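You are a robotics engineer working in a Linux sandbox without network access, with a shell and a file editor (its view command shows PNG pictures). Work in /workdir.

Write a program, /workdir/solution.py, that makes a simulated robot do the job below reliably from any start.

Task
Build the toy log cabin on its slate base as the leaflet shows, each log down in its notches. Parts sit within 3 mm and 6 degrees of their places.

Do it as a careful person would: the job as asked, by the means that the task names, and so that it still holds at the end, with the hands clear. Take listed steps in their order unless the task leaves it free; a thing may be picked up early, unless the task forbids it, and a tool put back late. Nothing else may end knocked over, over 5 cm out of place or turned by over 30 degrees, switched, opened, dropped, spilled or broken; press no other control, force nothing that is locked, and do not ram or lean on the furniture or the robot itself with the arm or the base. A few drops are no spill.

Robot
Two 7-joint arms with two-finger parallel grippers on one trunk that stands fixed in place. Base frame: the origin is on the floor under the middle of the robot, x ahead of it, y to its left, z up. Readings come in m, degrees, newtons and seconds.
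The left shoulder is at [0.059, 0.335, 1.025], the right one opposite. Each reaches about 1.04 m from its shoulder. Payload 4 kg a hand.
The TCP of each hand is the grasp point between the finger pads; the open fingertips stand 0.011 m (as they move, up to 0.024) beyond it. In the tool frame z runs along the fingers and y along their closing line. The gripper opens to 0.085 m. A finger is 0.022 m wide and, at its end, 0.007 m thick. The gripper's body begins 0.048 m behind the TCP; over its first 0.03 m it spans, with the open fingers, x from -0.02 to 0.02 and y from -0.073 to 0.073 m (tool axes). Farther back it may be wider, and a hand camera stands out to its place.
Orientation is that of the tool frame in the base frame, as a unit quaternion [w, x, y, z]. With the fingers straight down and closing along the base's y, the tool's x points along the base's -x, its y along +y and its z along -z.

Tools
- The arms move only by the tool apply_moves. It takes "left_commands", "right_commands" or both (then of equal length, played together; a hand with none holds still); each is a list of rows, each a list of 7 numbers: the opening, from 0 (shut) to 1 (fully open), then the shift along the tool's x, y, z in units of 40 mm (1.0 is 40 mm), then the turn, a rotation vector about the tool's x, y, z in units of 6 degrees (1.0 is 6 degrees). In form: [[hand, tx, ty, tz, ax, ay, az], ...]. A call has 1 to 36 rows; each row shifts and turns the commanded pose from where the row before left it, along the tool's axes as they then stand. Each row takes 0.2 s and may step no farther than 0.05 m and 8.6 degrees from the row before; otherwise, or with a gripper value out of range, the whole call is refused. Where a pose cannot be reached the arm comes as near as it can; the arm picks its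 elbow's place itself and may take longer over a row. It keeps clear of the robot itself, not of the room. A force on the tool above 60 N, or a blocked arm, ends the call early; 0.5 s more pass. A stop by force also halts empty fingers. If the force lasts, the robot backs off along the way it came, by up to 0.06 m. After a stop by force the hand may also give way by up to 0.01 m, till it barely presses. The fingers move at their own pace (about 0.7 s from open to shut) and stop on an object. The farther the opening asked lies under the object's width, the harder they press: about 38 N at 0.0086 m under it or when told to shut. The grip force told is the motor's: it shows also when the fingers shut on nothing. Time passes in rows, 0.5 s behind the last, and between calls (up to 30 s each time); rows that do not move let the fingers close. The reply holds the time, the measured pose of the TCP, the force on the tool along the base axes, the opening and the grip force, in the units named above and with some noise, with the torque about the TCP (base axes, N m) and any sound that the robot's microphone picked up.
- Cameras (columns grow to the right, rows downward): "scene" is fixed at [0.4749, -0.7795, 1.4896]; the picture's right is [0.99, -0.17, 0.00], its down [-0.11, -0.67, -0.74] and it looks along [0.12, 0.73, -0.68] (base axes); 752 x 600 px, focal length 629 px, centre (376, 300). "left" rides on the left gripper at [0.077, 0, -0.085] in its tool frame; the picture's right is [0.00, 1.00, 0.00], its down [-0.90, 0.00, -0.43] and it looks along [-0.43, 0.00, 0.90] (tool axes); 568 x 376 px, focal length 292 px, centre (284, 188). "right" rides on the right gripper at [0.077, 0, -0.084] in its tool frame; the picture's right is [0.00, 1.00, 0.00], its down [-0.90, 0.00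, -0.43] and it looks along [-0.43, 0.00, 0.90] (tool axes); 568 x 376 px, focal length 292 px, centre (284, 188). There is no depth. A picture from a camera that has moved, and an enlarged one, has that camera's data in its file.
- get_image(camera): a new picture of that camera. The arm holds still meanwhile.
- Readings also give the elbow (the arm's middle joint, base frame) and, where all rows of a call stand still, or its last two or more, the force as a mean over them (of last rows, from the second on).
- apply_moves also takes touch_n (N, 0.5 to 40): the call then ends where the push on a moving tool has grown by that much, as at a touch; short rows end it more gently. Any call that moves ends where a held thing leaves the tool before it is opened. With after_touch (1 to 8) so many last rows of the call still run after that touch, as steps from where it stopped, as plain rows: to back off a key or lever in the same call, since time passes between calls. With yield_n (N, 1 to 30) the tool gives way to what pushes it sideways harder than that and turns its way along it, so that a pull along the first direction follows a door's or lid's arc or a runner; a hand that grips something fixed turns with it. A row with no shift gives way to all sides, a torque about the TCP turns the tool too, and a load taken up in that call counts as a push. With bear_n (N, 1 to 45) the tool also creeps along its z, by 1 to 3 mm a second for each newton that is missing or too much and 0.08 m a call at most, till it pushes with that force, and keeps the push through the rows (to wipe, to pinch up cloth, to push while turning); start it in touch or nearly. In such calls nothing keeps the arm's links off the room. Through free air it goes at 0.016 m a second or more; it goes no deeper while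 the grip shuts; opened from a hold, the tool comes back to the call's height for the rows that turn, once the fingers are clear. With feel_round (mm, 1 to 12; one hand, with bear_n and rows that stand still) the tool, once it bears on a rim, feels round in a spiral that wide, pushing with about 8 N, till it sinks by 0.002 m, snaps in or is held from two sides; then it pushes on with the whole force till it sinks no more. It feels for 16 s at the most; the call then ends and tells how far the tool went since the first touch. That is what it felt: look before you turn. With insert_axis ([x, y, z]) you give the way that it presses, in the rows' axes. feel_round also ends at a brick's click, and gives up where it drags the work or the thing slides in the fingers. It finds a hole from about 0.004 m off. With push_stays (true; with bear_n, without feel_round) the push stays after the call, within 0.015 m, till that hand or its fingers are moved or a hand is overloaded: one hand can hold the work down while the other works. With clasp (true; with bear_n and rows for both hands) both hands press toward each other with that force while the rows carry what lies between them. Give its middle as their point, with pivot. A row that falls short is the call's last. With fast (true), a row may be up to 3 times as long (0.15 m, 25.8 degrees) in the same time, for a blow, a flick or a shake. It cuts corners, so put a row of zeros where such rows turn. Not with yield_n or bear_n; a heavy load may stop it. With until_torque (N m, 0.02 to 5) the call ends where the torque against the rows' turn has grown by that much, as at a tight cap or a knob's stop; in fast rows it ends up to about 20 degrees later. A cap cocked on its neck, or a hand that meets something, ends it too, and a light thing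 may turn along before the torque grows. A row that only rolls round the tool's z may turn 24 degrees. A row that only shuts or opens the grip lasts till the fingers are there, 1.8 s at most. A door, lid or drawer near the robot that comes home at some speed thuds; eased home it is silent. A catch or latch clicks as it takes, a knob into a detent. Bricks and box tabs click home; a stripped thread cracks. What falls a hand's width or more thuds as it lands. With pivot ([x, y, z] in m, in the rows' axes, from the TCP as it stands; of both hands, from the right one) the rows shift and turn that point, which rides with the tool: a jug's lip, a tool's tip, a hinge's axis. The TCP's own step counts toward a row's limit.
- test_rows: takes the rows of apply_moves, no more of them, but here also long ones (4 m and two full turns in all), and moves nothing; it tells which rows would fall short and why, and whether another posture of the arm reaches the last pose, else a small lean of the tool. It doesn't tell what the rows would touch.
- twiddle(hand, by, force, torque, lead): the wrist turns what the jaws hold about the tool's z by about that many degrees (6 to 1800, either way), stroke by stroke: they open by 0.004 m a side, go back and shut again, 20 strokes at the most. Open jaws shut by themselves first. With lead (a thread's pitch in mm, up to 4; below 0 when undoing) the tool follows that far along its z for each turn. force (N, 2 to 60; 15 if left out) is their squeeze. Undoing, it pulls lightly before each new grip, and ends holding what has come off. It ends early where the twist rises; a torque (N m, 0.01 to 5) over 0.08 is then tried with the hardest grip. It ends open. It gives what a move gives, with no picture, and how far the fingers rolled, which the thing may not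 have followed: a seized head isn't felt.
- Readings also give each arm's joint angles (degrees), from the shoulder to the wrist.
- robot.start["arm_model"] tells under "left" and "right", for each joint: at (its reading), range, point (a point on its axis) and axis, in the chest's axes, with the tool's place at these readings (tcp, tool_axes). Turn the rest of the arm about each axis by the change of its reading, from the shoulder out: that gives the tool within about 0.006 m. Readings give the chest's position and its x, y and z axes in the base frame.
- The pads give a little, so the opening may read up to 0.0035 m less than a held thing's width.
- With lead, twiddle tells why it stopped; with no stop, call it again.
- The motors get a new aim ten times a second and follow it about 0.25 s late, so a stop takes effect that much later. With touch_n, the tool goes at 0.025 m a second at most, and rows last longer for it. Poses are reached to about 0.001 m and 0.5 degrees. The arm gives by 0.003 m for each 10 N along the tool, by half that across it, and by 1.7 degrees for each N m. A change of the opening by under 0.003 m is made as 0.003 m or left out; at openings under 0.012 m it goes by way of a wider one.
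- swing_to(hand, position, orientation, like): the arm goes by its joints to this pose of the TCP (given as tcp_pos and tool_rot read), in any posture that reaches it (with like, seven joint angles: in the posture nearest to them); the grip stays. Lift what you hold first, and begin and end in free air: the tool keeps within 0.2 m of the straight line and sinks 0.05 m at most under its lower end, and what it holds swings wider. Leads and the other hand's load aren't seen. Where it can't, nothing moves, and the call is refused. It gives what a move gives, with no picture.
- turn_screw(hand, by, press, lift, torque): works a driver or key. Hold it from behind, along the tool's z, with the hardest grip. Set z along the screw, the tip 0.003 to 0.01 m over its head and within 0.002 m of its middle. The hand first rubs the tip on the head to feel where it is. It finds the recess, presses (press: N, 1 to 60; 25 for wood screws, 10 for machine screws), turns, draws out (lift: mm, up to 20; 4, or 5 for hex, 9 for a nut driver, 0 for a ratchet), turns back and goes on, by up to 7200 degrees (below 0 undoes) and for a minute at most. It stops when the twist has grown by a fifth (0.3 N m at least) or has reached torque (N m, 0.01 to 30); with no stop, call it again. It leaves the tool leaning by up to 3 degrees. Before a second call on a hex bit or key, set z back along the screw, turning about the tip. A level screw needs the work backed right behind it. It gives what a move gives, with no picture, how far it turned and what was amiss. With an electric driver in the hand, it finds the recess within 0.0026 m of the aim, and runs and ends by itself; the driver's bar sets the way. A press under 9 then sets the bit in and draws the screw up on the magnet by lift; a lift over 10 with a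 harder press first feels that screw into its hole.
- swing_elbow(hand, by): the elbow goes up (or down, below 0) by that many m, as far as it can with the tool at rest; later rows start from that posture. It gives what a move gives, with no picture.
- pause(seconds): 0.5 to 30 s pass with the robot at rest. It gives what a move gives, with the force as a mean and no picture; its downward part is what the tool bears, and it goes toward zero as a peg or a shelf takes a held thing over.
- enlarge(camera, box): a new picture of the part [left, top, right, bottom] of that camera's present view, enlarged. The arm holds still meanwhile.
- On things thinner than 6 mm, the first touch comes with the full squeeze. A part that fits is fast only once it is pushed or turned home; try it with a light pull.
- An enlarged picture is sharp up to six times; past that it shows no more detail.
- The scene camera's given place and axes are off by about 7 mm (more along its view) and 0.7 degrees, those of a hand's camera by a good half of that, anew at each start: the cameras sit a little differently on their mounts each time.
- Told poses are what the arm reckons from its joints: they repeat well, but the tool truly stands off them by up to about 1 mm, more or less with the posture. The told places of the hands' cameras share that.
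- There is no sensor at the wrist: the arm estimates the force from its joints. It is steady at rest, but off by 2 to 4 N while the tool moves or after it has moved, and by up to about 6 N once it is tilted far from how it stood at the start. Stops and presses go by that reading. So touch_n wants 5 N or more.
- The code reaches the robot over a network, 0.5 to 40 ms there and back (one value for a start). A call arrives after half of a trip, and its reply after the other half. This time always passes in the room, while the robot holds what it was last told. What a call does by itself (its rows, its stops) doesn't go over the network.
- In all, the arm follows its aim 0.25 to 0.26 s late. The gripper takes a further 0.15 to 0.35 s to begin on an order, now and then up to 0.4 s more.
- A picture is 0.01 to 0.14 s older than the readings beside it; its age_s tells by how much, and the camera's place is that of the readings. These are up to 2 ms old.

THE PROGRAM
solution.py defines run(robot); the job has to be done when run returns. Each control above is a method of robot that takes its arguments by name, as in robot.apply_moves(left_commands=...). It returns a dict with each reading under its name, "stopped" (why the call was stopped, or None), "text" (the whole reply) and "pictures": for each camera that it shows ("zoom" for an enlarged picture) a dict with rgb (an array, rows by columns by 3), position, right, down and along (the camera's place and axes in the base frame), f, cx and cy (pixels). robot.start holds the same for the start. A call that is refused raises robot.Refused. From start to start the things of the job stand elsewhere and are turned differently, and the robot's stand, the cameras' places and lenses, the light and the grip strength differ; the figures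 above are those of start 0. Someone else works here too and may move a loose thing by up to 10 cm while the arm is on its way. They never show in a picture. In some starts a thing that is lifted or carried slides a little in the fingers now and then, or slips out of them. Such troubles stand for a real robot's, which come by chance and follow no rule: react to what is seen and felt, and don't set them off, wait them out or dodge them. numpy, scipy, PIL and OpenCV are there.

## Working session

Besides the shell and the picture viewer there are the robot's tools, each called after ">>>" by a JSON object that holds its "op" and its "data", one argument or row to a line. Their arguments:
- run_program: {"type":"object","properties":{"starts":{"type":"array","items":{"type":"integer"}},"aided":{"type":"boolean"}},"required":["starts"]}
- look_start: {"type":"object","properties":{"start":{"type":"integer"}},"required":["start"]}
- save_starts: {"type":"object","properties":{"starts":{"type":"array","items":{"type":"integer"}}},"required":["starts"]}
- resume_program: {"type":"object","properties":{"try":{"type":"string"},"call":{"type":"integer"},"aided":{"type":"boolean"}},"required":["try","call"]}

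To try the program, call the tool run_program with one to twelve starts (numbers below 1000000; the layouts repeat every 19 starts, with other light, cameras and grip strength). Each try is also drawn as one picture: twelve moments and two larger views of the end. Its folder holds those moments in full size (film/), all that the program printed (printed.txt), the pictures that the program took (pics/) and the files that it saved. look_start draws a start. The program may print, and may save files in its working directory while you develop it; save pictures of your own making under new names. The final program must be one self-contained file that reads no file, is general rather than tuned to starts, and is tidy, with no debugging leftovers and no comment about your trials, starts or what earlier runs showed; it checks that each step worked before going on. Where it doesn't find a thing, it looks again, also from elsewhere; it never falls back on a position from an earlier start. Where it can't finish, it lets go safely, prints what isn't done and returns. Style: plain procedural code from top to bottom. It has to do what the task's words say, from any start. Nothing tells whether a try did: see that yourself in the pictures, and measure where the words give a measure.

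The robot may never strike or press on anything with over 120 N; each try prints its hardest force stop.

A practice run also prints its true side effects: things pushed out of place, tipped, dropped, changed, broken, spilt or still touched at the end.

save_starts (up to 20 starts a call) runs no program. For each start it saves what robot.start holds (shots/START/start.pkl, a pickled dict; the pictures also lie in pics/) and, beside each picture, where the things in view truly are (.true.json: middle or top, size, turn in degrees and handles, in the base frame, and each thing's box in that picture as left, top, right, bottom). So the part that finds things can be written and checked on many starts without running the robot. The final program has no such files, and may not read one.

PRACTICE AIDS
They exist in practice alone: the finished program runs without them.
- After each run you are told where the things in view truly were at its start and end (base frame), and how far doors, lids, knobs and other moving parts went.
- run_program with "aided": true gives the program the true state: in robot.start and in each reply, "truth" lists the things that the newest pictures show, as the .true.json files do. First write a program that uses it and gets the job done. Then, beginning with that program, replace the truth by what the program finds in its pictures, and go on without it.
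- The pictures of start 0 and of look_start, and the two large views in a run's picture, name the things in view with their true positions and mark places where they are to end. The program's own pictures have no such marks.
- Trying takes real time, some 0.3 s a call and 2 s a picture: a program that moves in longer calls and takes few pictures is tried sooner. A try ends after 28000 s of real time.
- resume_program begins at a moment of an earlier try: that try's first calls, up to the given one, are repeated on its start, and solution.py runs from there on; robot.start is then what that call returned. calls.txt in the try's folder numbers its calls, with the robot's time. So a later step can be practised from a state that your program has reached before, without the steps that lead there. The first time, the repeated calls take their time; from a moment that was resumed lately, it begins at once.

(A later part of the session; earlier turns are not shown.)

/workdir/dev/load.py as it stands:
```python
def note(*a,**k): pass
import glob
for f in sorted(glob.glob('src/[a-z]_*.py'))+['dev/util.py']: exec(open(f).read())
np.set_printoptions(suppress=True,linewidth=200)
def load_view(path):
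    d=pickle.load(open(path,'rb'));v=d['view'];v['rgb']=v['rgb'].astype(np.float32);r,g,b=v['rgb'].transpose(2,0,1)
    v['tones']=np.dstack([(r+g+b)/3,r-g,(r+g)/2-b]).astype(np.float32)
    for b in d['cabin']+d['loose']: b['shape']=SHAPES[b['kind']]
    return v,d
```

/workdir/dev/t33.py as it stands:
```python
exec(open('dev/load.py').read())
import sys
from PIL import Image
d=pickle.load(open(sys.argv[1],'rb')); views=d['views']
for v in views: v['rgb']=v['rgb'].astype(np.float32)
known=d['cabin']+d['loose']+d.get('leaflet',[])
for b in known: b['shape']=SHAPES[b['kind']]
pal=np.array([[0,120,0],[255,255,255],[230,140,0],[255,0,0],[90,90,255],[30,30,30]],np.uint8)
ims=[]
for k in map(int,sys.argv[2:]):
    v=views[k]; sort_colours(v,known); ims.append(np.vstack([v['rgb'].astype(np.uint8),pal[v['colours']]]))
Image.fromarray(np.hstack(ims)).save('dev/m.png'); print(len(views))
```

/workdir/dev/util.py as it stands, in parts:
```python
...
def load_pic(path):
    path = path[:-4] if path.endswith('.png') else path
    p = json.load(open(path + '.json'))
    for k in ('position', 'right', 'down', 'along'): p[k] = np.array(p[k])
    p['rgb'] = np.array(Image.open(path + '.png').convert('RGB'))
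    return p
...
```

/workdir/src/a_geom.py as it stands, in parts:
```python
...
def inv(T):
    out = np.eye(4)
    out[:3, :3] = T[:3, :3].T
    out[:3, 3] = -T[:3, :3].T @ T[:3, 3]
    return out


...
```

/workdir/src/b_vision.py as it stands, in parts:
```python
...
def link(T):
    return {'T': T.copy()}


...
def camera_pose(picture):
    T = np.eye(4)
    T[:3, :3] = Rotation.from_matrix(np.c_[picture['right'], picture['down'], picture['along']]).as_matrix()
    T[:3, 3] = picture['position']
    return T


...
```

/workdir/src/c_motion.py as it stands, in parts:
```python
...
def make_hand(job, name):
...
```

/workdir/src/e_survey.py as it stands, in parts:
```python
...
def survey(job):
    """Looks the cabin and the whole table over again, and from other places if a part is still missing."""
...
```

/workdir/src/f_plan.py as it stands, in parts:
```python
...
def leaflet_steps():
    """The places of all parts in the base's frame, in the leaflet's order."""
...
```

>>> {"op": "run_program", "data": {
  "starts": [38,39,40,41,42,43,44,45,46,47,48,49]
}}

```text
start 38: the program ran to its end; ended at 687 s after 352 calls; force stops 0; side effects: none; picture: runs/024_start38/film.png
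truly, at the start (base frame, m): slate base middle [0.71, 0.047, 0.754], turned -100.0 degrees; long log middle [0.753, 0.459, 0.752], turned 21.0 degrees; stub log middle [0.558, 0.169, 0.752], turned -99.0 degrees; stub log middle [0.553, 0.07, 0.752], turned -111.0 degrees; short log middle [0.552, 0.309, 0.752], turned -94.0 degrees; short log middle [0.611, 0.337, 0.752], turned -85.0 degrees; long log middle [0.745, 0.377, 0.752], turned -1.0 degrees; stub log middle [0.56, -0.013, 0.752], turned -95.0 degrees; stub log middle [0.537, -0.129, 0.752], turned -80.0 degrees; short log middle [0.543, -0.257, 0.752], turned -100.0 degrees; short log middle [0.612, -0.251, 0.752], turned -91.0 degrees; long log middle [0.77, 0.277, 0.752], turned 4.0 degrees; long log middle [0.765, 0.224, 0.752], turned -1.0 degrees; gable middle [0.741, -0.161, 0.768], turned 5.0 degrees; gable middle [0.789, -0.211, 0.768], turned -1.0 degrees; chimney middle [0.601, -0.396, 0.811], turned -11.0 degrees
truly, at the end (base frame, m): slate base middle [0.71, 0.047, 0.754], turned -100.0 degrees; long log middle [0.669, 0.07, 0.816], turned 80.0 degrees; short log middle [0.724, 0.126, 0.804], turned -10.0 degrees; short log middle [0.724, 0.126, 0.78], turned -10.0 degrees; long log middle [0.757, 0.054, 0.816], turned -100.0 degrees; short log middle [0.702, -0.002, 0.804], turned 170.0 degrees; short log middle [0.702, -0.002, 0.78], turned -10.0 degrees; long log middle [0.757, 0.054, 0.792], turned -100.0 degrees; gable middle [0.725, 0.126, 0.844], turned -10.0 degrees; gable middle [0.701, -0.001, 0.844], turned -10.0 degrees; chimney middle [0.695, -0.039, 0.827], turned -101.0 degrees; roof panel middle [0.673, 0.069, 0.861], turned -101.0 degrees; roof panel middle [0.752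, 0.056, 0.861], turned -101.0 degrees
The cabin is built, and all parts were seen in their places.

start 39: the program ran to its end; ended at 658 s after 351 calls; force stops 0; side effects: none; picture: runs/024_start39/film.png
truly, at the start (base frame, m): slate base middle [0.718, 0.01, 0.754], turned -99.0 degrees; long log middle [0.775, 0.437, 0.752], turned -19.0 degrees; stub log middle [0.554, 0.183, 0.752], turned -94.0 degrees; stub log middle [0.561, 0.077, 0.752], turned -110.0 degrees; short log middle [0.541, 0.363, 0.752], turned -95.0 degrees; short log middle [0.607, 0.339, 0.752], turned -87.0 degrees; long log middle [0.838, 0.351, 0.752], turned -1.0 degrees; stub log middle [0.54, -0.02, 0.752], turned -86.0 degrees; stub log middle [0.529, -0.151, 0.752], turned -97.0 degrees; short log middle [0.536, -0.307, 0.752], turned -89.0 degrees; short log middle [0.599, -0.246, 0.752], turned -90.0 degrees; long log middle [0.75, 0.298, 0.752], turned -5.0 degrees; long log middle [0.754, 0.246, 0.752], turned 0.0 degrees; gable middle [0.737, -0.171, 0.768], turned -5.0 degrees; gable middle [0.727, -0.232, 0.768], turned 0.0 degrees; chimney middle [0.612, -0.394, 0.811], turned -17.0 degrees
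truly, at the end (base frame, m): slate base middle [0.718, 0.01, 0.754], turned -99.0 degrees; long log middle [0.765, 0.017, 0.816], turned -99.0 degrees; stub log middle [0.687, 0.095, 0.792], turned -99.0 degrees; stub log middle [0.686, 0.096, 0.768], turned -99.0 degrees; short log middle [0.731, 0.089, 0.804], turned -9.0 degrees; short log middle [0.731, 0.088, 0.78], turned -8.0 degrees; long log middle [0.676, 0.032, 0.816], turned -99.0 degrees; stub log middle [0.667, -0.033, 0.768], turned -99.0 degrees; stub log middle [0.666, -0.032, 0.792], turned -99.0 degrees; short log middle [0.71, -0.04, 0.804], turned -10.0 degrees; short log middle [0.711, -0.039, 0.78], turned -9.0 degrees; long log middle [0.765, 0.018, 0.792], turned -99.0 degrees; long log middle [0.766, 0.018, 0.768], turned 81.0 degrees; gable middle [0.731, 0.089, 0.844], turned -9.0 degrees; gable middle [0.71, -0.04, 0.844], turned -9.0 degrees; chimney middle [0.705, -0.077, 0.827], turned -99.0 degrees
The cabin is built, and all parts were seen in their places.

start 40: the program ran to its end; ended at 578 s after 313 calls; force stops 0; side effects: none; picture: runs/024_start40/film.png
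truly, at the start (base frame, m): slate base middle [0.709, 0.046, 0.754], turned -96.0 degrees; long log middle [0.812, 0.434, 0.752], turned 0.0 degrees; stub log middle [0.539, 0.178, 0.752], turned -83.0 degrees; stub log middle [0.533, 0.081, 0.752], turned -94.0 degrees; short log middle [0.557, 0.318, 0.752], turned -88.0 degrees; short log middle [0.61, 0.308, 0.752], turned -93.0 degrees; long log middle [0.79, 0.353, 0.752], turned 12.0 degrees; stub log middle [0.552, -0.001, 0.752], turned -81.0 degrees; stub log middle [0.545, -0.093, 0.752], turned -82.0 degrees; short log middle [0.529, -0.254, 0.752], turned -86.0 degrees; short log middle [0.614, -0.253, 0.752], turned -96.0 degrees; long log middle [0.756, 0.276, 0.752], turned 4.0 degrees; long log middle [0.759, 0.22, 0.752], turned -1.0 degrees; gable middle [0.791, -0.13, 0.768], turned -6.0 degrees; gable middle [0.769, -0.227, 0.768], turned 3.0 degrees; chimney middle [0.564, -0.446, 0.811], turned 9.0 degrees
truly, at the end (base frame, m): slate base middle [0.709, 0.046, 0.754], turned -96.0 degrees; long log middle [0.667, 0.066, 0.816], turned -96.0 degrees; short log middle [0.718, 0.125, 0.804], turned -6.0 degrees; short log middle [0.718, 0.125, 0.78], turned -6.0 degrees; long log middle [0.756, 0.056, 0.816], turned -96.0 degrees; stub log middle [0.66, 0.002, 0.792], turned -96.0 degrees; stub log middle [0.66, 0.001, 0.768], turned -96.0 degrees; short log middle [0.704, -0.004, 0.804], turned -6.0 degrees; short log middle [0.705, -0.004, 0.78], turned 174.0 degrees; long log middle [0.756, 0.056, 0.792], turned -96.0 degrees; long log middle [0.756, 0.056, 0.768], turned -96.0 degrees; gable middle [0.717, 0.125, 0.844], turned -6.0 degrees; gable middle [0.704, -0.004, 0.844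], turned -6.0 degrees; chimney middle [0.701, -0.042, 0.827], turned -96.0 degrees; roof panel middle [0.671, 0.066, 0.861], turned -96.0 degrees; roof panel middle [0.75, 0.056, 0.861], turned -96.0 degrees
The cabin is built, and all parts were seen in their places.

start 41: the program ran to its end; ended at 746 s after 389 calls; force stops 0; side effects: none; picture: runs/024_start41/film.png
truly, at the start (base frame, m): slate base middle [0.704, 0.043, 0.754], turned -84.0 degrees; long log middle [0.746, 0.441, 0.752], turned 11.0 degrees; stub log middle [0.592, 0.239, 0.752], turned -109.0 degrees; stub log middle [0.548, 0.066, 0.752], turned -84.0 degrees; short log middle [0.522, 0.322, 0.752], turned -92.0 degrees; short log middle [0.595, 0.375, 0.752], turned -89.0 degrees; long log middle [0.827, 0.351, 0.752], turned -4.0 degrees; stub log middle [0.534, -0.018, 0.752], turned -96.0 degrees; stub log middle [0.552, -0.104, 0.752], turned -86.0 degrees; short log middle [0.555, -0.308, 0.752], turned -79.0 degrees; short log middle [0.626, -0.259, 0.752], turned -86.0 degrees; long log middle [0.783, 0.282, 0.752], turned -3.0 degrees; long log middle [0.743, 0.217, 0.752], turned 0.0 degrees; gable middle [0.8, -0.145, 0.768], turned -2.0 degrees; gable middle [0.814, -0.212, 0.768], turned -13.0 degrees; chimney middle [0.606, -0.454, 0.811], turned 31.0 degrees
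truly, at the end (base frame, m): slate base middle [0.704, 0.043, 0.754], turned -84.0 degrees; long log middle [0.658, 0.053, 0.816], turned -84.0 degrees; stub log middle [0.65, 0.118, 0.768], turned -84.0 degrees; stub log middle [0.651, 0.118, 0.792], turned -84.0 degrees; short log middle [0.695, 0.123, 0.78], turned -174.0 degrees; short log middle [0.696, 0.123, 0.804], turned -174.0 degrees; long log middle [0.748, 0.063, 0.816], turned -84.0 degrees; short log middle [0.71, -0.006, 0.804], turned 6.0 degrees; short log middle [0.71, -0.006, 0.78], turned -174.0 degrees; long log middle [0.747, 0.063, 0.792], turned -84.0 degrees; long log middle [0.747, 0.063, 0.768], turned -83.0 degrees; gable middle [0.695, 0.123, 0.844], turned 6.0 degrees; gable middle [0.709, -0.006, 0.844], turned 6.0 degrees; chimney middle [0.714, -0.044, 0.827], turned -84.0 degrees; roof panel middle [0.662, 0.053, 0.86], turned -84.0 degrees; roof panel middle [0.741, 0.062, 0.861], turned -84.0 degrees
The cabin is built, and all parts were seen in their places.

start 42: the program ran to its end; ended at 586 s after 318 calls; force stops 0; side effects: none; picture: runs/024_start42/film.png
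truly, at the start (base frame, m): slate base middle [0.703, 0.054, 0.754], turned -95.0 degrees; long log middle [0.849, 0.444, 0.752], turned 12.0 degrees; stub log middle [0.543, 0.164, 0.752], turned -79.0 degrees; stub log middle [0.537, 0.075, 0.752], turned -66.0 degrees; short log middle [0.528, 0.342, 0.752], turned -91.0 degrees; short log middle [0.589, 0.316, 0.752], turned -97.0 degrees; long log middle [0.743, 0.339, 0.752], turned 1.0 degrees; stub log middle [0.528, -0.038, 0.752], turned -81.0 degrees; stub log middle [0.557, -0.123, 0.752], turned -106.0 degrees; short log middle [0.564, -0.288, 0.752], turned -92.0 degrees; short log middle [0.615, -0.265, 0.752], turned -91.0 degrees; long log middle [0.774, 0.281, 0.752], turned 1.0 degrees; long log middle [0.769, 0.228, 0.752], turned 2.0 degrees; gable middle [0.728, -0.155, 0.768], turned 1.0 degrees; gable middle [0.753, -0.226, 0.768], turned -2.0 degrees; chimney middle [0.595, -0.423, 0.811], turned -3.0 degrees
truly, at the end (base frame, m): slate base middle [0.703, 0.054, 0.754], turned -95.0 degrees; long log middle [0.661, 0.073, 0.816], turned -95.0 degrees; short log middle [0.711, 0.134, 0.804], turned -4.0 degrees; short log middle [0.71, 0.134, 0.78], turned 176.0 degrees; long log middle [0.749, 0.066, 0.816], turned -95.0 degrees; stub log middle [0.655, 0.009, 0.792], turned -95.0 degrees; stub log middle [0.655, 0.009, 0.768], turned -95.0 degrees; short log middle [0.7, 0.005, 0.804], turned -5.0 degrees; short log middle [0.7, 0.005, 0.78], turned -5.0 degrees; long log middle [0.75, 0.066, 0.792], turned -94.0 degrees; long log middle [0.749, 0.066, 0.768], turned -95.0 degrees; gable middle [0.71, 0.134, 0.844], turned -5.0 degrees; gable middle [0.699, 0.004, 0.844],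 turned -5.0 degrees; chimney middle [0.697, -0.033, 0.827], turned -95.0 degrees; roof panel middle [0.744, 0.066, 0.861], turned -95.0 degrees; roof panel middle [0.665, 0.073, 0.861], turned -95.0 degrees
The cabin is built, and all parts were seen in their places.

start 43: the program ran to its end; ended at 1065 s after 467 calls; force stops 0; side effects: none; picture: runs/024_start43/film.png
truly, at the start (base frame, m): slate base middle [0.71, 0.056, 0.754], turned -93.0 degrees; long log middle [0.861, 0.434, 0.752], turned 18.0 degrees; stub log middle [0.542, 0.169, 0.752], turned -100.0 degrees; stub log middle [0.57, 0.084, 0.752], turned -84.0 degrees; short log middle [0.559, 0.343, 0.752], turned -97.0 degrees; short log middle [0.618, 0.296, 0.752], turned -89.0 degrees; long log middle [0.77, 0.337, 0.752], turned 3.0 degrees; stub log middle [0.555, -0.019, 0.752], turned -98.0 degrees; stub log middle [0.557, -0.118, 0.752], turned -92.0 degrees; short log middle [0.537, -0.245, 0.752], turned -97.0 degrees; short log middle [0.603, -0.256, 0.752], turned -98.0 degrees; long log middle [0.768, 0.275, 0.752], turned -4.0 degrees; long log middle [0.765, 0.224, 0.752], turned -1.0 degrees; gable middle [0.835, -0.138, 0.768], turned 5.0 degrees; gable middle [0.731, -0.204, 0.768], turned 0.0 degrees; chimney middle [0.547, -0.406, 0.811], turned -8.0 degrees
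truly, at the end (base frame, m): slate base middle [0.71, 0.056, 0.754], turned -93.0 degrees; long log middle [0.847, 0.48, 0.752], turned 19.0 degrees; stub log middle [0.669, 0.137, 0.792], turned -92.0 degrees; stub log middle [0.669, 0.137, 0.768], turned -92.0 degrees; short log middle [0.714, 0.135, 0.804], turned 178.0 degrees; short log middle [0.713, 0.135, 0.78], turned -2.0 degrees; long log middle [0.755, 0.069, 0.816], turned -92.0 degrees; stub log middle [0.664, 0.008, 0.768], turned -93.0 degrees; stub log middle [0.664, 0.008, 0.792], turned -93.0 degrees; short log middle [0.708, 0.006, 0.804], turned 177.0 degrees; short log middle [0.709, 0.006, 0.78], turned 177.0 degrees; long log middle [0.756, 0.068, 0.792], turned -92.0 degrees; long log middle [0.756, 0.068, 0.768], turned -92.0 degrees; gable middle [0.835, -0.138, 0.768], turned 5.0 degrees; gable middle [0.731, -0.204, 0.768], turned 0.0 degrees; chimney middle [0.547, -0.406, 0.811], turned -8.0 degrees
A part has fallen and cannot be found. It may lie on the cabin, where the hand would sweep it along.
Not built in: top front long log, left gable, right gable, stone chimney, back roof, front roof

start 44: the program ran to its end; ended at 574 s after 310 calls; force stops 0; side effects: none; picture: runs/024_start44/film.png
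truly, at the start (base frame, m): slate base middle [0.717, 0.035, 0.754], turned -101.0 degrees; long log middle [0.734, 0.455, 0.752], turned -4.0 degrees; stub log middle [0.559, 0.196, 0.752], turned -76.0 degrees; stub log middle [0.539, 0.069, 0.752], turned -86.0 degrees; short log middle [0.557, 0.338, 0.752], turned -87.0 degrees; short log middle [0.629, 0.311, 0.752], turned -84.0 degrees; long log middle [0.807, 0.339, 0.752], turned -2.0 degrees; stub log middle [0.551, -0.018, 0.752], turned -66.0 degrees; stub log middle [0.551, -0.118, 0.752], turned -82.0 degrees; short log middle [0.55, -0.258, 0.752], turned -79.0 degrees; short log middle [0.615, -0.265, 0.752], turned -91.0 degrees; long log middle [0.785, 0.281, 0.752], turned -2.0 degrees; long log middle [0.78, 0.227, 0.752], turned -3.0 degrees; gable middle [0.717, -0.154, 0.768], turned 3.0 degrees; gable middle [0.754, -0.202, 0.768], turned 1.0 degrees; chimney middle [0.576, -0.39, 0.811], turned 4.0 degrees
truly, at the end (base frame, m): slate base middle [0.717, 0.035, 0.754], turned -101.0 degrees; long log middle [0.675, 0.059, 0.816], turned -101.0 degrees; short log middle [0.733, 0.113, 0.804], turned -11.0 degrees; short log middle [0.733, 0.113, 0.78], turned -11.0 degrees; long log middle [0.764, 0.04, 0.816], turned -101.0 degrees; stub log middle [0.663, -0.005, 0.768], turned -101.0 degrees; stub log middle [0.664, -0.005, 0.792], turned -101.0 degrees; short log middle [0.708, -0.014, 0.78], turned -11.0 degrees; short log middle [0.708, -0.014, 0.804], turned -12.0 degrees; long log middle [0.764, 0.041, 0.792], turned -101.0 degrees; long log middle [0.764, 0.041, 0.768], turned -101.0 degrees; gable middle [0.732, 0.113, 0.844], turned -11.0 degrees; gable middle [0.708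, -0.014, 0.844], turned -12.0 degrees; chimney middle [0.7, -0.051, 0.827], turned -102.0 degrees; roof panel middle [0.759, 0.042, 0.861], turned -101.0 degrees; roof panel middle [0.681, 0.058, 0.861], turned -101.0 degrees
The cabin is built, and all parts were seen in their places.

start 45: the program ran to its end; ended at 593 s after 313 calls; force stops 0; side effects: none; picture: runs/024_start45/film.png
truly, at the start (base frame, m): slate base middle [0.763, 0.029, 0.754], turned -71.0 degrees; long log middle [0.773, 0.439, 0.752], turned -8.0 degrees; stub log middle [0.553, 0.173, 0.752], turned -88.0 degrees; stub log middle [0.587, 0.073, 0.752], turned -104.0 degrees; short log middle [0.547, 0.377, 0.752], turned -83.0 degrees; short log middle [0.621, 0.375, 0.752], turned -90.0 degrees; long log middle [0.782, 0.37, 0.752], turned 7.0 degrees; stub log middle [0.551, -0.03, 0.752], turned -107.0 degrees; stub log middle [0.585, -0.13, 0.752], turned -61.0 degrees; short log middle [0.561, -0.267, 0.752], turned -86.0 degrees; short log middle [0.615, -0.275, 0.752], turned -89.0 degrees; long log middle [0.771, 0.29, 0.752], turned -6.0 degrees; long log middle [0.771, 0.223, 0.752], turned -3.0 degrees; gable middle [0.755, -0.164, 0.768], turned -8.0 degrees; gable middle [0.731, -0.228, 0.768], turned -4.0 degrees; chimney middle [0.572, -0.411, 0.811], turned 16.0 degrees
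truly, at the end (base frame, m): slate base middle [0.763, 0.029, 0.754], turned -71.0 degrees; long log middle [0.716, 0.029, 0.816], turned -70.0 degrees; stub log middle [0.694, 0.09, 0.792], turned -70.0 degrees; stub log middle [0.694, 0.09, 0.768], turned -70.0 degrees; short log middle [0.736, 0.105, 0.804], turned -161.0 degrees; short log middle [0.737, 0.105, 0.78], turned -160.0 degrees; long log middle [0.8, 0.059, 0.816], turned -70.0 degrees; short log middle [0.78, -0.017, 0.804], turned -161.0 degrees; short log middle [0.78, -0.017, 0.78], turned -161.0 degrees; long log middle [0.8, 0.058, 0.792], turned -70.0 degrees; long log middle [0.801, 0.058, 0.768], turned -71.0 degrees; gable middle [0.737, 0.105, 0.844], turned 19.0 degrees; gable middle [0.779, -0.018, 0.844], turned 19.0 degrees; chimney middle [0.792, -0.054, 0.827], turned -71.0 degrees; roof panel middle [0.721, 0.03, 0.86], turned -71.0 degrees; roof panel middle [0.796, 0.056, 0.861], turned -71.0 degrees
The cabin is built, and all parts were seen in their places.

start 46: the program ran to its end; ended at 597 s after 328 calls; force stops 0; side effects: none; picture: runs/024_start46/film.png
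truly, at the start (base frame, m): slate base middle [0.721, 0.052, 0.754], turned -96.0 degrees; long log middle [0.75, 0.452, 0.752], turned -16.0 degrees; stub log middle [0.552, 0.182, 0.752], turned -100.0 degrees; stub log middle [0.563, 0.062, 0.752], turned -74.0 degrees; short log middle [0.548, 0.316, 0.752], turned -92.0 degrees; short log middle [0.609, 0.308, 0.752], turned -91.0 degrees; long log middle [0.844, 0.355, 0.752], turned -8.0 degrees; stub log middle [0.572, -0.032, 0.752], turned -97.0 degrees; stub log middle [0.542, -0.114, 0.752], turned -96.0 degrees; short log middle [0.564, -0.261, 0.752], turned -87.0 degrees; short log middle [0.615, -0.265, 0.752], turned -91.0 degrees; long log middle [0.78, 0.294, 0.752], turned -1.0 degrees; long log middle [0.743, 0.223, 0.752], turned 0.0 degrees; gable middle [0.763, -0.147, 0.768], turned 11.0 degrees; gable middle [0.728, -0.218, 0.768], turned 7.0 degrees; chimney middle [0.57, -0.424, 0.811], turned 18.0 degrees
truly, at the end (base frame, m): slate base middle [0.721, 0.052, 0.754], turned -96.0 degrees; long log middle [0.677, 0.072, 0.816], turned -96.0 degrees; stub log middle [0.684, 0.137, 0.768], turned -96.0 degrees; stub log middle [0.671, 0.008, 0.768], turned -96.0 degrees; short log middle [0.729, 0.131, 0.804], turned -6.0 degrees; short log middle [0.729, 0.132, 0.78], turned -6.0 degrees; long log middle [0.766, 0.062, 0.816], turned -96.0 degrees; stub log middle [0.671, 0.008, 0.792], turned -96.0 degrees; short log middle [0.716, 0.002, 0.804], turned -7.0 degrees; short log middle [0.716, 0.003, 0.78], turned -7.0 degrees; long log middle [0.767, 0.062, 0.792], turned -96.0 degrees; long log middle [0.767, 0.062, 0.768], turned -96.0 degrees; gable middle [0.716, 0.003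, 0.844], turned -7.0 degrees; gable middle [0.729, 0.132, 0.844], turned -6.0 degrees; chimney middle [0.711, -0.035, 0.827], turned -97.0 degrees; roof panel middle [0.683, 0.071, 0.861], turned -96.0 degrees
The cabin is built, and all parts were seen in their places.

start 47: the program ran to its end; ended at 562 s after 306 calls; force stops 0; side effects: none; picture: runs/024_start47/film.png
truly, at the start (base frame, m): slate base middle [0.703, 0.011, 0.754], turned -94.0 degrees; long log middle [0.798, 0.438, 0.752], turned -14.0 degrees; stub log middle [0.529, 0.17, 0.752], turned -92.0 degrees; stub log middle [0.551, 0.06, 0.752], turned -92.0 degrees; short log middle [0.54, 0.314, 0.752], turned -95.0 degrees; short log middle [0.609, 0.263, 0.752], turned -90.0 degrees; long log middle [0.747, 0.362, 0.752], turned -3.0 degrees; stub log middle [0.553, -0.035, 0.752], turned -92.0 degrees; stub log middle [0.562, -0.119, 0.752], turned -91.0 degrees; short log middle [0.535, -0.256, 0.752], turned -96.0 degrees; short log middle [0.616, -0.262, 0.752], turned -82.0 degrees; long log middle [0.785, 0.296, 0.752], turned 5.0 degrees; long log middle [0.759, 0.2, 0.752], turned -5.0 degrees; gable middle [0.753, -0.163, 0.768], turned -2.0 degrees; gable middle [0.737, -0.222, 0.768], turned -4.0 degrees; chimney middle [0.607, -0.409, 0.811], turned 22.0 degrees
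truly, at the end (base frame, m): slate base middle [0.703, 0.011, 0.754], turned -94.0 degrees; long log middle [0.659, 0.03, 0.816], turned -94.0 degrees; stub log middle [0.655, -0.035, 0.768], turned -94.0 degrees; short log middle [0.709, 0.091, 0.804], turned 176.0 degrees; short log middle [0.708, 0.091, 0.78], turned -4.0 degrees; long log middle [0.749, 0.023, 0.816], turned -94.0 degrees; stub log middle [0.654, -0.035, 0.792], turned -94.0 degrees; short log middle [0.699, -0.038, 0.804], turned 176.0 degrees; short log middle [0.699, -0.038, 0.78], turned -4.0 degrees; long log middle [0.749, 0.023, 0.792], turned -94.0 degrees; long log middle [0.749, 0.023, 0.768], turned -94.0 degrees; gable middle [0.709, 0.091, 0.844], turned -4.0 degrees; gable middle [0.699, -0.038, 0.844], turned -4.0 degrees; chimney middle [0.696, -0.076, 0.827], turned -95.0 degrees; roof panel middle [0.665, 0.03, 0.861], turned -95.0 degrees; roof panel middle [0.744, 0.023, 0.861], turned -95.0 degrees
The cabin is built, and all parts were seen in their places.

start 48: the program ran to its end; ended at 744 s after 310 calls; force stops 0; side effects: none; picture: runs/024_start48/film.png
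truly, at the start (base frame, m): slate base middle [0.723, 0.042, 0.754], turned -74.0 degrees; long log middle [0.84, 0.429, 0.752], turned -14.0 degrees; stub log middle [0.559, 0.17, 0.752], turned -83.0 degrees; stub log middle [0.539, 0.068, 0.752], turned -75.0 degrees; short log middle [0.552, 0.311, 0.752], turned -96.0 degrees; short log middle [0.634, 0.354, 0.752], turned -87.0 degrees; long log middle [0.78, 0.344, 0.752], turned 5.0 degrees; stub log middle [0.549, -0.014, 0.752], turned -89.0 degrees; stub log middle [0.53, -0.116, 0.752], turned -100.0 degrees; short log middle [0.557, -0.257, 0.752], turned -84.0 degrees; short log middle [0.617, -0.299, 0.752], turned -90.0 degrees; long log middle [0.767, 0.284, 0.752], turned -1.0 degrees; long log middle [0.765, 0.224, 0.752], turned -1.0 degrees; gable middle [0.753, -0.169, 0.768], turned 4.0 degrees; gable middle [0.763, -0.226, 0.768], turned -1.0 degrees; chimney middle [0.552, -0.426, 0.811], turned 8.0 degrees
truly, at the end (base frame, m): slate base middle [0.723, 0.042, 0.754], turned -74.0 degrees; long log middle [0.84, 0.429, 0.752], turned -14.0 degrees; stub log middle [0.659, 0.107, 0.768], turned -74.0 degrees; stub log middle [0.539, 0.068, 0.752], turned -75.0 degrees; short log middle [0.552, 0.311, 0.752], turned -96.0 degrees; short log middle [0.634, 0.354, 0.752], turned -87.0 degrees; long log middle [0.78, 0.344, 0.752], turned 5.0 degrees; stub log middle [0.549, -0.014, 0.752], turned -89.0 degrees; stub log middle [0.692, -0.019, 0.768], turned -74.0 degrees; short log middle [0.557, -0.257, 0.752], turned -84.0 degrees; short log middle [0.617, -0.299, 0.752], turned -90.0 degrees; long log middle [0.767, 0.284, 0.752], turned -1.0 degrees; long log middle [0.762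, 0.068, 0.768], turned -74.0 degrees; gable middle [0.753, -0.169, 0.768], turned 4.0 degrees; gable middle [0.763, -0.226, 0.768], turned -1.0 degrees; chimney middle [0.552, -0.426, 0.811], turned 8.0 degrees
Not built in: lower left short log, lower right short log, upper back long log, upper left stub log, upper right stub log, upper left short log, upper right short log, top back long log, top front long log, left gable, right gable, stone chimney, back roof, front roof

start 49: the program ran to its end; ended at 585 s after 312 calls; force stops 0; side effects: none; picture: runs/024_start49/film.png
truly, at the start (base frame, m): slate base middle [0.748, 0.04, 0.754], turned -85.0 degrees; long log middle [0.756, 0.422, 0.752], turned -11.0 degrees; stub log middle [0.527, 0.185, 0.752], turned -88.0 degrees; stub log middle [0.532, 0.063, 0.752], turned -97.0 degrees; short log middle [0.551, 0.377, 0.752], turned -99.0 degrees; short log middle [0.612, 0.332, 0.752], turned -92.0 degrees; long log middle [0.754, 0.346, 0.752], turned -4.0 degrees; stub log middle [0.533, -0.026, 0.752], turned -95.0 degrees; stub log middle [0.53, -0.132, 0.752], turned -93.0 degrees; short log middle [0.551, -0.264, 0.752], turned -104.0 degrees; short log middle [0.616, -0.262, 0.752], turned -93.0 degrees; long log middle [0.757, 0.283, 0.752], turned -2.0 degrees; long log middle [0.752, 0.227, 0.752], turned 6.0 degrees; gable middle [0.755, -0.158, 0.768], turned 5.0 degrees; gable middle [0.735, -0.235, 0.768], turned 0.0 degrees; chimney middle [0.585, -0.399, 0.811], turned 30.0 degrees
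truly, at the end (base frame, m): slate base middle [0.748, 0.04, 0.754], turned -85.0 degrees; long log middle [0.702, 0.051, 0.816], turned -84.0 degrees; stub log middle [0.696, 0.115, 0.768], turned -85.0 degrees; stub log middle [0.696, 0.115, 0.792], turned -85.0 degrees; short log middle [0.741, 0.119, 0.804], turned -175.0 degrees; short log middle [0.741, 0.119, 0.78], turned -175.0 degrees; long log middle [0.791, 0.059, 0.816], turned -85.0 degrees; short log middle [0.752, -0.01, 0.804], turned 5.0 degrees; long log middle [0.792, 0.058, 0.792], turned -84.0 degrees; long log middle [0.792, 0.058, 0.768], turned -85.0 degrees; gable middle [0.741, 0.119, 0.844], turned 6.0 degrees; gable middle [0.753, -0.01, 0.844], turned 5.0 degrees; chimney middle [0.756, -0.048, 0.827], turned -85.0 degrees; roof panel middle [0.786, 0.059, 0.861], turned -85.0 degrees; roof panel middle [0.707, 0.051, 0.86], turned -85.0 degrees
The cabin is built, and all parts were seen in their places.
```

```bash
cd /workdir; dev/brief.sh 024_start{38,39,40,41,42,43,44,45,46,47,48,49} | cut -c1-160
```

```text
== 024_start38
140 PLAN lower right stub log left
     147 blocked [1.3 0.5 -8.4 0.2 0.1 -0.5]
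     198 survey {} 0.7407
390 PLAN upper left short log left
     411 load 30 0.75 0.92 tool [0.2 -0.3 -0.3 -0.0 -0.1 -0.0] grip [-0.1 -0.1 0.1 -1.3 -0.5 -0.0] #37
     687 END cpu 92
== 024_start39
64 PLAN lower back long log left
      92 blocked [-0.4 0.4 0.2 0.0 -0.1 -0.3]
     144 survey {} 0.7401
     658 END cpu 74
== 024_start40
     578 END cpu 62
== 024_start41
316 PLAN upper right short log right
     334 stopped stopped in row 11 (right hand): the held thing left the tool; the commanded pose is now the measured one
     334 LOST 0.0
     387 survey {} 0.7409
453 PLAN top front long log left
     467 stopped stopped in row 14 (left hand): the held thing left the tool; the commanded pose is now the measured one
     467 LOST 0.0
     520 survey {} 0.7408
     746 END cpu 82
== 024_start42
     586 END cpu 63
== 024_start43

     107 STRAY chimney [0.   0.   0.   0.   0.   0.28 0.15] 0.09 [738.1 -630.8 807.2 -39.0 3.9 69.3] #1
     122 STRAY chimney [0.17 0.13 0.22 0.17 0.17 0.2  0.15] 0.26 [775.5 -638.1 816.8 -99.0 -81.7 71.4] #2
     172 survey {'chimney': 1} 0.7407
     211 STRAY chimney [0.   0.   0.   0.   0.   0.   0.19] 0.37 [707.5 -29.4 709.2 2.4 -0.7 -92.6] #3
     229 STRAY chimney [ 0.    0.35  0.36  0.    0.    0.31 -0.7 ] 0.10 [683.5 -593.5 857.6 103.0 91.4 11.3] #4
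     280 survey {'chimney': 1} 0.7407
     319 STRAY chimney [0.03 0.02 0.02 0.02 0.04 0.03 0.23] 0.35 [692.5 -33.2 740.8 -7.2 2.4 -91.5] #5
     337 STRAY chimney [0.04 0.02 0.36 0.02 0.02 0.36 0.22] 0.15 [737.7 -601.7 870.3 96.0 111.6 0.4] #6
     388 survey {'chimney': 1} 0.7407
     427 STRAY chimney [0.01 0.   0.   0.01 0.   0.   0.19] 0.35 [696.1 -33.0 734.5 -8.4 4.4 -95.1] #7
     447 STRAY chimney [ 0.    0.01  0.    0.    0.    0.   -0.71] 0.12 [602.9 651.2 794.7 -49.7 90.3 -46.7] #8
759 PLAN top front long log left
     773 stopped stopped in row 5 (left hand): the held thing left the tool; the commanded pose is now the measured one
     773 LOST 0.0
     823 survey {'chimney': 1} 0.7402
     852 STRAY chimney [ 0.    0.    0.    0.    0.    0.   -0.76] 0.06 [635.4 644.2 786.0 -29.1 73.7 -29.4] #57
     869 STRAY chimney [ 0.48  0.2   0.38  0.64  0.5   0.71 -0.73] 0.13 [670.8 -616.5 832.9 87.4 96.5 25.0] #58
     919 survey {'chimney': 1} 0.7405
     950 STRAY chimney [0.03 0.03 0.01 0.02 0.01 0.03 0.24] 0.34 [692.1 -34.2 745.7 -8.4 5.1 -90.9] #59
     965 STRAY chimney [0.03 0.02 0.04 0.02 0.01 0.04 0.3 ] 0.32 [699.2 -32.9 762.1 1.3 1.2 -93.2] #60
    1016 survey {'chimney': 1} 0.7404
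    1047 STRAY chimney [0.78 0.1  0.82 0.27 0.58 0.35 0.25] 0.11 [616.6 -626.5 788.6 69.4 81.3 37.3] #61
    1062 STRAY chimney [0.34 0.56 0.   0.   0.   0.   0.25] 0.22 [546.8 -409.8 731.4 -3.6 8.1 171.8] #62
    1065 END cpu 284
== 024_start44
     574 END cpu 65
== 024_start45
529 PLAN front roof right 1.7 [6.
     547 load 30 0.74 0.83 tool [-1.1 0.1 -1.4 -0.1 -0.1 -0.1] grip [-0.3 0.0 0.1 0.0 0.0 -0.0] #70
     593 END cpu 71
== 024_start46
     597 END cpu 64
== 024_start47
     562 END cpu 62
== 024_start48
157 PLAN lower left short log left
     171 blocked [0.6 0.2 -3.0 0.3 0.1 0.2]
     225 survey {} 0.7375
225 PLAN lower left short log left
     252 blocked [0.9 -0.3 -3.3 0.2 -0.2 0.2]
     305 survey {} 0.7375
305 PLAN lower left short log left
     331 blocked [0.9 0.3 -3.0 0.1 -0.1 -0.3]
     384 survey {} 0.7374
384 PLAN lower left short log left
     409 blocked [0.3 0.0 -3.4 0.2 0.2 -0.2]
     464 survey {} 0.7374
464 PLAN lower left short log left
     491 blocked [-0.1 0.3 -3.0 0.3 -0.2 -0.1]
     548 survey {} 0.7375
548 PLAN lower left short log left
     573 blocked [-0.5 0.0 -3.2 0.3 -0.2 -0.3]
     630 survey {} 0.7375
630 PLAN lower left short log left
     655 blocked [0.5 -0.2 -3.1 0.3 -0.0 0.2]
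     712 survey {} 0.7375
712 PLAN lower left short log left
     738 blocked [-0.5 -0.1 -3.4 0.2 -0.0 0.2]
     744 END cpu 138
== 024_start49
     585 END cpu 67
```

```bash
cd /workdir && head -32 runs/024_start43/notes.txt | grep -v 'log' | cut -c1-170; head -32 runs/024_start48/notes.txt | grep -v detect | cut -c1-170; grep -h -E 'mounts' runs/024_*/notes.txt | cut -c1-100;  grep -h -m1 -E 'survey' runs/024_*/notes.txt | cut -c1-100; python3 dev/t33.py runs/024_start43/v001.pkl 6 7 12
```

```text
   0 ~detect base [0.86 0.44] 
   0 ~detect roof [0.88] 
   0 ~detect roof [0.91] 
   0 ~detect gable [0.9] 
   0 ~detect gable [0.82] 
   0 ~detect chimney [0.37 0.31 0.29 0.3 ] 
   0 ~detect chimney [0. 0. 0. 0.] 
   0 ~detect chimney [0. 0. 0. 0.] 
   0 ~detect chimney [0. 0. 0. 0.] 
   0 ~detect chimney [0. 0. 0. 0.] 
   0 ~detect chimney [0. 0. 0. 0.] 
   0 ~detect chimney [0. 0. 0. 0.] 
   0 ~detect chimney [0.37 0.31 0.29 0.3 ] 
   0 ~detect chimney [0. 0. 0. 0.] 
   0 ~detect chimney [0. 0. 0. 0.] 
   0 ~detect chimney [0. 0. 0. 0.] 
   0 ~detect chimney [0. 0. 0. 0.] 
   0 ~detect chimney [0. 0. 0. 0.] 
   0 ~detect chimney [0. 0. 0. 0.] 
   0 survey {'chimney': 1} 0.7406 
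   0 survey {} 0.7376 
   0 leaflet [940.3 -4.2 737.6 0.0 0.0 -5.0] [717.2 55.7 753.6 -0.0 0.0 -74.2] 
   0 mounts [-4.9 4.2 2.6 0.2 -0.7 -0.0] [2.1 3.2 -3.7 0.2 -0.1 -0.0] 
  65 ~STATE lower back long log call 27
  65 PLAN lower back long log left 1.7 [4.6 4.9 6. ] [ 0.76  0.22  0.77 20.   -0.27 -0.77] [  0.76   0.07   0.78   5.44 -19.24 -74.2 ]  
  89 pre 0.89 tool [1.6 -1.5 -2.5 -0.0 0.0 0.1] part [-0.1 -0.0 -0.3 0.0 0.0 -0.1] #1
  93 ~stopped stopped in row 8 (left hand): the force on the tool changed by as much as was asked; the commanded pose now lies on the row's line, as far along as the tool
  95 grip 0.0266 [1.3, 0.2, 3.5] [0.6 -0.2 -1.9 0.0 0.2 -0.0] 
 100 load 1 0.91 0.94 tool [3.9 -1.6 -1.9 -0.1 -0.0 -0.0] grip [-0.6 -2.6 -1.5 1.9 -0.4 -0.0] #2
 101 ~short [-0.5 -0.4 -0.1 0.1 0.2 -0.3] [3.2, 73.9, -37.9, 35.3, 19.3, 66.9, 54.6] 
 102 ~short [0.5 -0.1 0.6 0.1 0.2 -0.3] [3.3, 73.9, -37.9, 35.2, 19.3, 66.9, 54.6] 
 104 ~short [-0.7 0.8 -0.5 0.1 0.2 -0.3] [3.1, 73.6, -37.9, 35.9, 19.3, 66.6, 54.5] 
 104 ready [-0.8 -0.8 10.3] [3.1, 73.6, -37.9, 35.9, 19.3, 66.6, 54.5] 
 105 touch [-0.3 -0.1  0.2] [-0.2, 1.3, 4.0] 
   0 mounts [-0.1 4.7 4.2 -0.3 -0.1 -0.1] [0.8 1.5 -4.9 -0.3 -0.0 0.3] 
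   0 mounts [-3.3 1.2 -11.5 -0.0 0.1 -0.1] [0.1 2.8 4.3 0.4 0.0 -0.3] 
   0 mounts [-0.4 0.4 2.2 0.1 0.3 0.3] [0.2 -1.4 -8.2 0.0 -0.1 -0.4] 
   0 mounts [-4.4 0.3 -1.5 -0.3 0.7 0.1] [-0.2 0.8 -8.3 0.0 0.3 -0.1] 
   0 mounts [-1.9 0.7 11.9 0.2 -0.1 0.2] [-1.9 0.7 -7.6 0.3 0.4 -0.2] 
   0 mounts [1.1 1.4 8.0 -0.0 0.1 -0.3] [-2.3 -0.4 -2.1 0.2 0.7 -0.0] 
   0 mounts [3.4 1.3 3.2 0.2 0.0 0.1] [1.3 3.8 -2.9 -0.3 0.2 0.0] 
   0 mounts [3.9 2.0 -5.2 -0.4 -0.1 0.1] [-1.6 1.7 -0.8 -0.1 -0.3 -0.3] 
   0 mounts [-0.1 -1.7 7.2 -0.2 -0.3 0.3] [-5.5 4.1 -1.5 0.1 0.5 -0.6] 
   0 mounts [3.1 2.3 4.4 0.1 0.1 0.0] [-0.8 0.1 3.4 0.2 0.1 0.1] 
   0 mounts [-4.9 4.2 2.6 0.2 -0.7 -0.0] [2.1 3.2 -3.7 0.2 -0.1 -0.0] 
   0 mounts [-0.5 -0.1 -1.2 -0.1 0.1 0.4] [-1.8 -1.8 -1.5 -0.2 -0.6 0.4] 
   0 survey {} 0.7408 
   0 survey {} 0.7402 
   0 survey {} 0.7403 
   0 survey {} 0.7409 
   0 survey {} 0.7401 
   0 survey {'chimney': 1} 0.7406 
   0 survey {} 0.7402 
   0 survey {} 0.7402 
   0 survey {} 0.7402 
   0 survey {} 0.74 
   0 survey {} 0.7376 
   0 survey {} 0.7394 
15
```

View /workdir/dev/m.png

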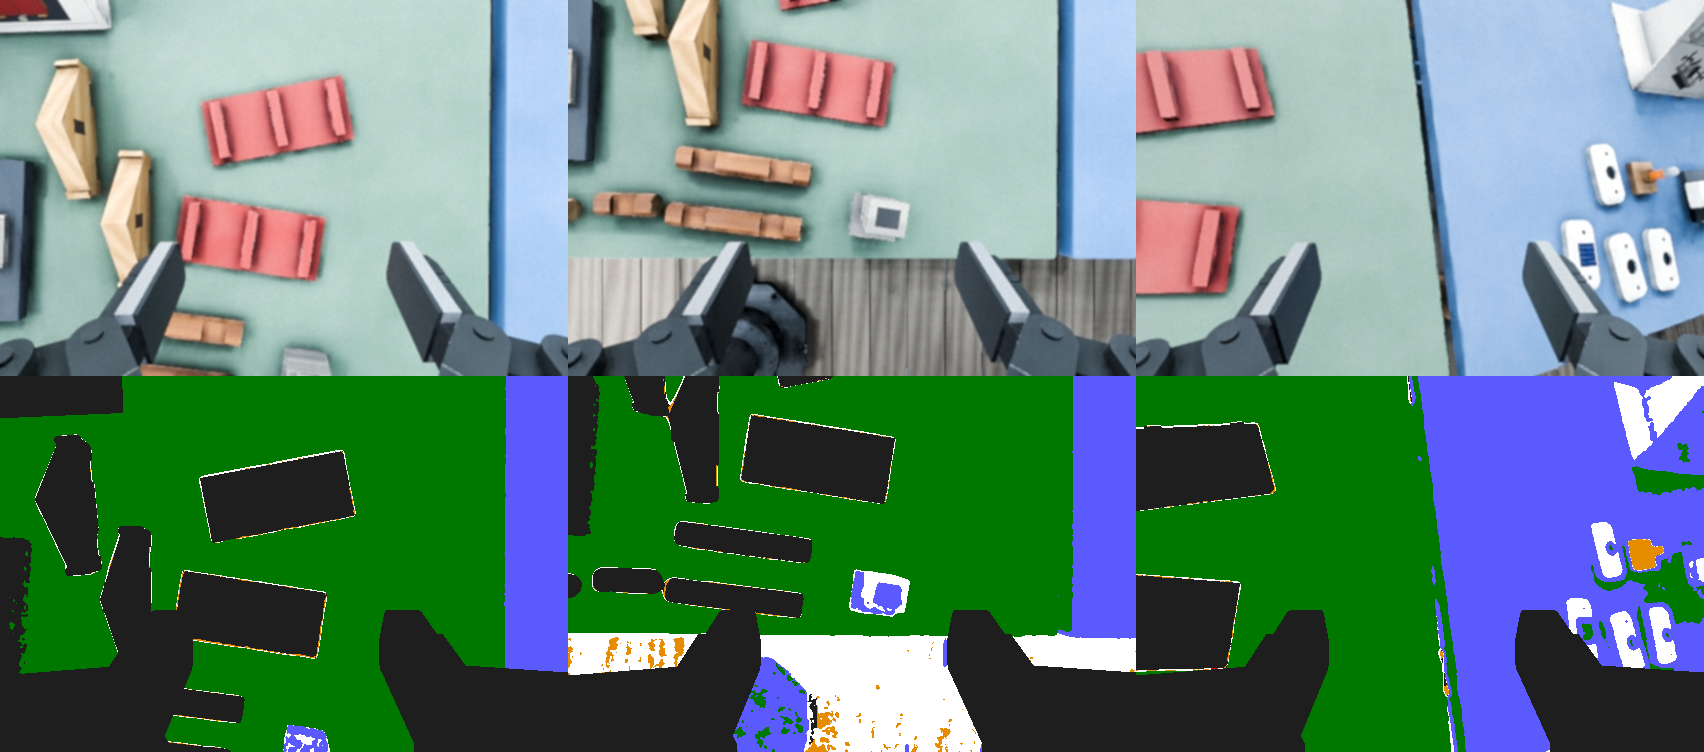

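```bash
cd /workdir && ls runs/024_start48/pics | head -8; cat runs/024_start48/pics/$(ls runs/024_start48/pics | grep json | sed -n 4p); echo; ls shots | wc -l; ls shots | tr '\n' ' '; ls runs/020_start19/pics 2>/dev/null | wc -l; cat dev/util.py | head -30; head -30 runs/024_start48/calls.txt | tr '\n' ';'
```

```text
000_left.json
000_left.png
000_right.json
000_right.png
000_scene.json
000_scene.png
005_left.json
005_left.png
{"position": [0.5795, 0.1192, 1.0996], "right": [0.0039, -1.0, -0.0051], "down": [-1.0, -0.0039, 0.0077], "along": [-0.0077, 0.0051, -1.0], "f": 291.7, "cx": 284.0, "cy": 188.0, "age_s": 0.037}
19
0 1 10 11 12 13 14 15 16 17 18 2 3 4 5 6 7 8 9 0
import json, glob, sys, pickle, time
from PIL import Image
def load_pic(path):
    path = path[:-4] if path.endswith('.png') else path
    p = json.load(open(path + '.json'))
    for k in ('position', 'right', 'down', 'along'): p[k] = np.array(p[k])
    p['rgb'] = np.array(Image.open(path + '.png').convert('RGB'))
    return p
def overlay(pic, view, bodies, wanted=None, k=2, gamma=0.7):
    im = (255 * (np.asarray(pic['rgb']) / 255) ** gamma).astype(np.uint8)
    im = cv2.resize(im, None, fx=k, fy=k, interpolation=cv2.INTER_CUBIC)
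    m = scan(outline(view, bodies, wanted if wanted is not None else bodies + view['riders']), 3)
    ok = (m['peak'] * (np.abs(m['peak_at']) < 1.2)).max(1, initial=0) > 0.3
    for a, o in zip(m['at'], ok):
        cv2.circle(im, tuple(int(v) for v in ((a + 0.5) * k - 0.5) * 16), 18, (0, 255, 0) if o else (255, 0, 255), -1, cv2.LINE_AA, 4)
    return im
def montage(ims, cols, path='dev/m.png'):
    h = max(i.shape[0] for i in ims); w = max(i.shape[1] for i in ims)
    M = np.zeros((h * ((len(ims) + cols - 1) // cols), w * cols, 3), np.uint8)
    for n, i in enumerate(ims): M[n // cols * h:n // cols * h + i.shape[0], n % cols * w:n % cols * w + i.shape[1]] = i
    Image.fromarray(M).save(path)
def fmt(v): return '[' + ' '.join('%.2f' % x for x in np.r_[v[:3] * 1000, np.degrees(v[3:])]) + ']'
def ortho(pic, view, T, xs, ys, k=6, grid=10):
    # plane z=0 of pose T, extents in mm, k px per mm
    X, Y = np.meshgrid(np.arange(xs[0], xs[1], 1 / k), np.arange(ys[1], ys[0], -1 / k))
    P = np.stack([X, Y, 0 * X], -1) * MM
    uv = pixels(view, moved(inv(whole(view['chain'])) @ T, P)).astype(np.float32)
    im = cv2.remap((255 * (np.asarray(pic['rgb']) / 255) ** 0.7).astype(np.uint8), uv, None, cv2.INTER_CUBIC)
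    o = im.copy()
    for x in range(-(-xs[0] // grid) * grid, xs[1], grid):
1 6.6 s apply_moves;2 13.5 s apply_moves;3 13.5 s get_image;4 16.0 s apply_moves;5 16.0 s get_image;6 19.0 s apply_moves;7 19.0 s get_image;8 21.5 s apply_moves;9 21.5 s get_image;10 24.2 s apply_moves;11 27.3 s apply_moves;12 27.3 s get_image;13 29.8 s apply_moves;14 29.8 s get_image;15 32.8 s apply_moves;16 32.8 s get_image;17 35.3 s apply_moves;18 35.3 s get_image;19 45.1 s apply_moves;20 45.1 s get_image;21 50.8 s apply_moves;22 50.8 s get_image;23 55.4 s apply_moves;24 59.1 s apply_moves;25 59.1 s get_image;26 64.8 s apply_moves;27 64.9 s get_image;28 89.3 s apply_moves;29 89.3 s get_image;30 90.9 s apply_moves;
```

View /workdir/runs/024_start48/v001.jpg

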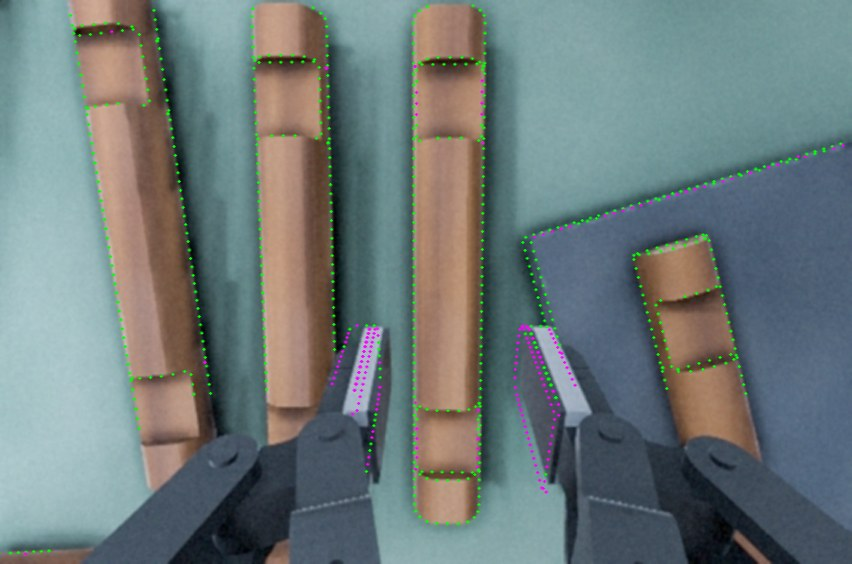

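```bash
cd /workdir && cat > dev/replay.py <<'E'
exec(open('dev/load.py').read())
import os,re
class Tape:
    """Plays back the pictures of a run's first survey."""
    Refused=KeyError
    def __init__(s,run):
        s.files=sorted(f for f in glob.glob(run+'/pics/*.png') if not os.path.basename(f).startswith('000'))
        s.k=0; s.run=run
    def get_image(s,camera):
        f=s.files[s.k]; s.k+=1; assert camera in f,(f,camera)
        return {'pictures':{camera:load_pic(f)}}
def travel(job,hand,goal):
    hand['aim']=goal; return True
def make_job(run):
    n=int(run.split('start')[1])%19
    start=pickle.load(open('shots/%d/start.pkl'%n,'rb'))
    job={'robot':Tape(run),'reply':start,'slots':leaflet_steps(),'cabin':[],'loose':[],'leaflet':[],'floor':0.0,'free out to':9.0,'knocks':0,'fallen':False}
    job['hands']=[make_hand(job,name) for name in ('left','right')]
    job['working']=job['hands'][1]
    for h in job['hands']:
        h['told']=inv(h['aim'])@camera_pose(load_pic(run+'/pics/000_%s'%h['name'])); h['mount']=link(h['told'])
    return job
E
cat > /tmp/t.py <<'E'
exec(open('dev/replay.py').read())
for run in sys.argv[1:]:
    job=make_job(run); print(run,[ (h['told'][:3,3]*1e3).round(1) for h in job['hands']])
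E
python3 /tmp/t.py runs/024_start{38,39,43,48}; python3 - <<'E'
import pickle
for n in (38,39,43,48):
    j=pickle.load(open('/workdir/runs/024_start%d/%s'%(n,sorted(f for f in __import__('os').listdir('/workdir/runs/024_start%d'%n) if f.startswith('state'))[0]),'rb'))
    print(n,[(h['told'][:3,3]*1e3).round(1) for h in j['hands']])
E
```

```text
runs/024_start38 [array([-2.1, 27.7, -7.4]), array([  99.8,  -62.1, -102.8])]
runs/024_start39 [array([ 13.7,  -4.5, -33.8]), array([ 88.4, -34.7, -88.1])]
runs/024_start43 [array([ 128.2,   22.7, -165.4]), array([ 60. ,  41.9, -80.7])]
runs/024_start48 [array([ 157.3,  -25.8, -149.7]), array([  7. , -46.5,  -5.9])]
38 [array([ 77.2,   0.4, -83.2]), array([ 76.9,   0.2, -84.9])]
39 [array([ 76.7,   0.7, -82.8]), array([ 77. ,   0.3, -84.9])]
43 [array([ 77.2,  -0.1, -83.3]), array([ 77.3,  -0.2, -84.5])]
48 [array([ 76.9,  -0.1, -82.7]), array([ 77.4,  -0.1, -84.6])]
```

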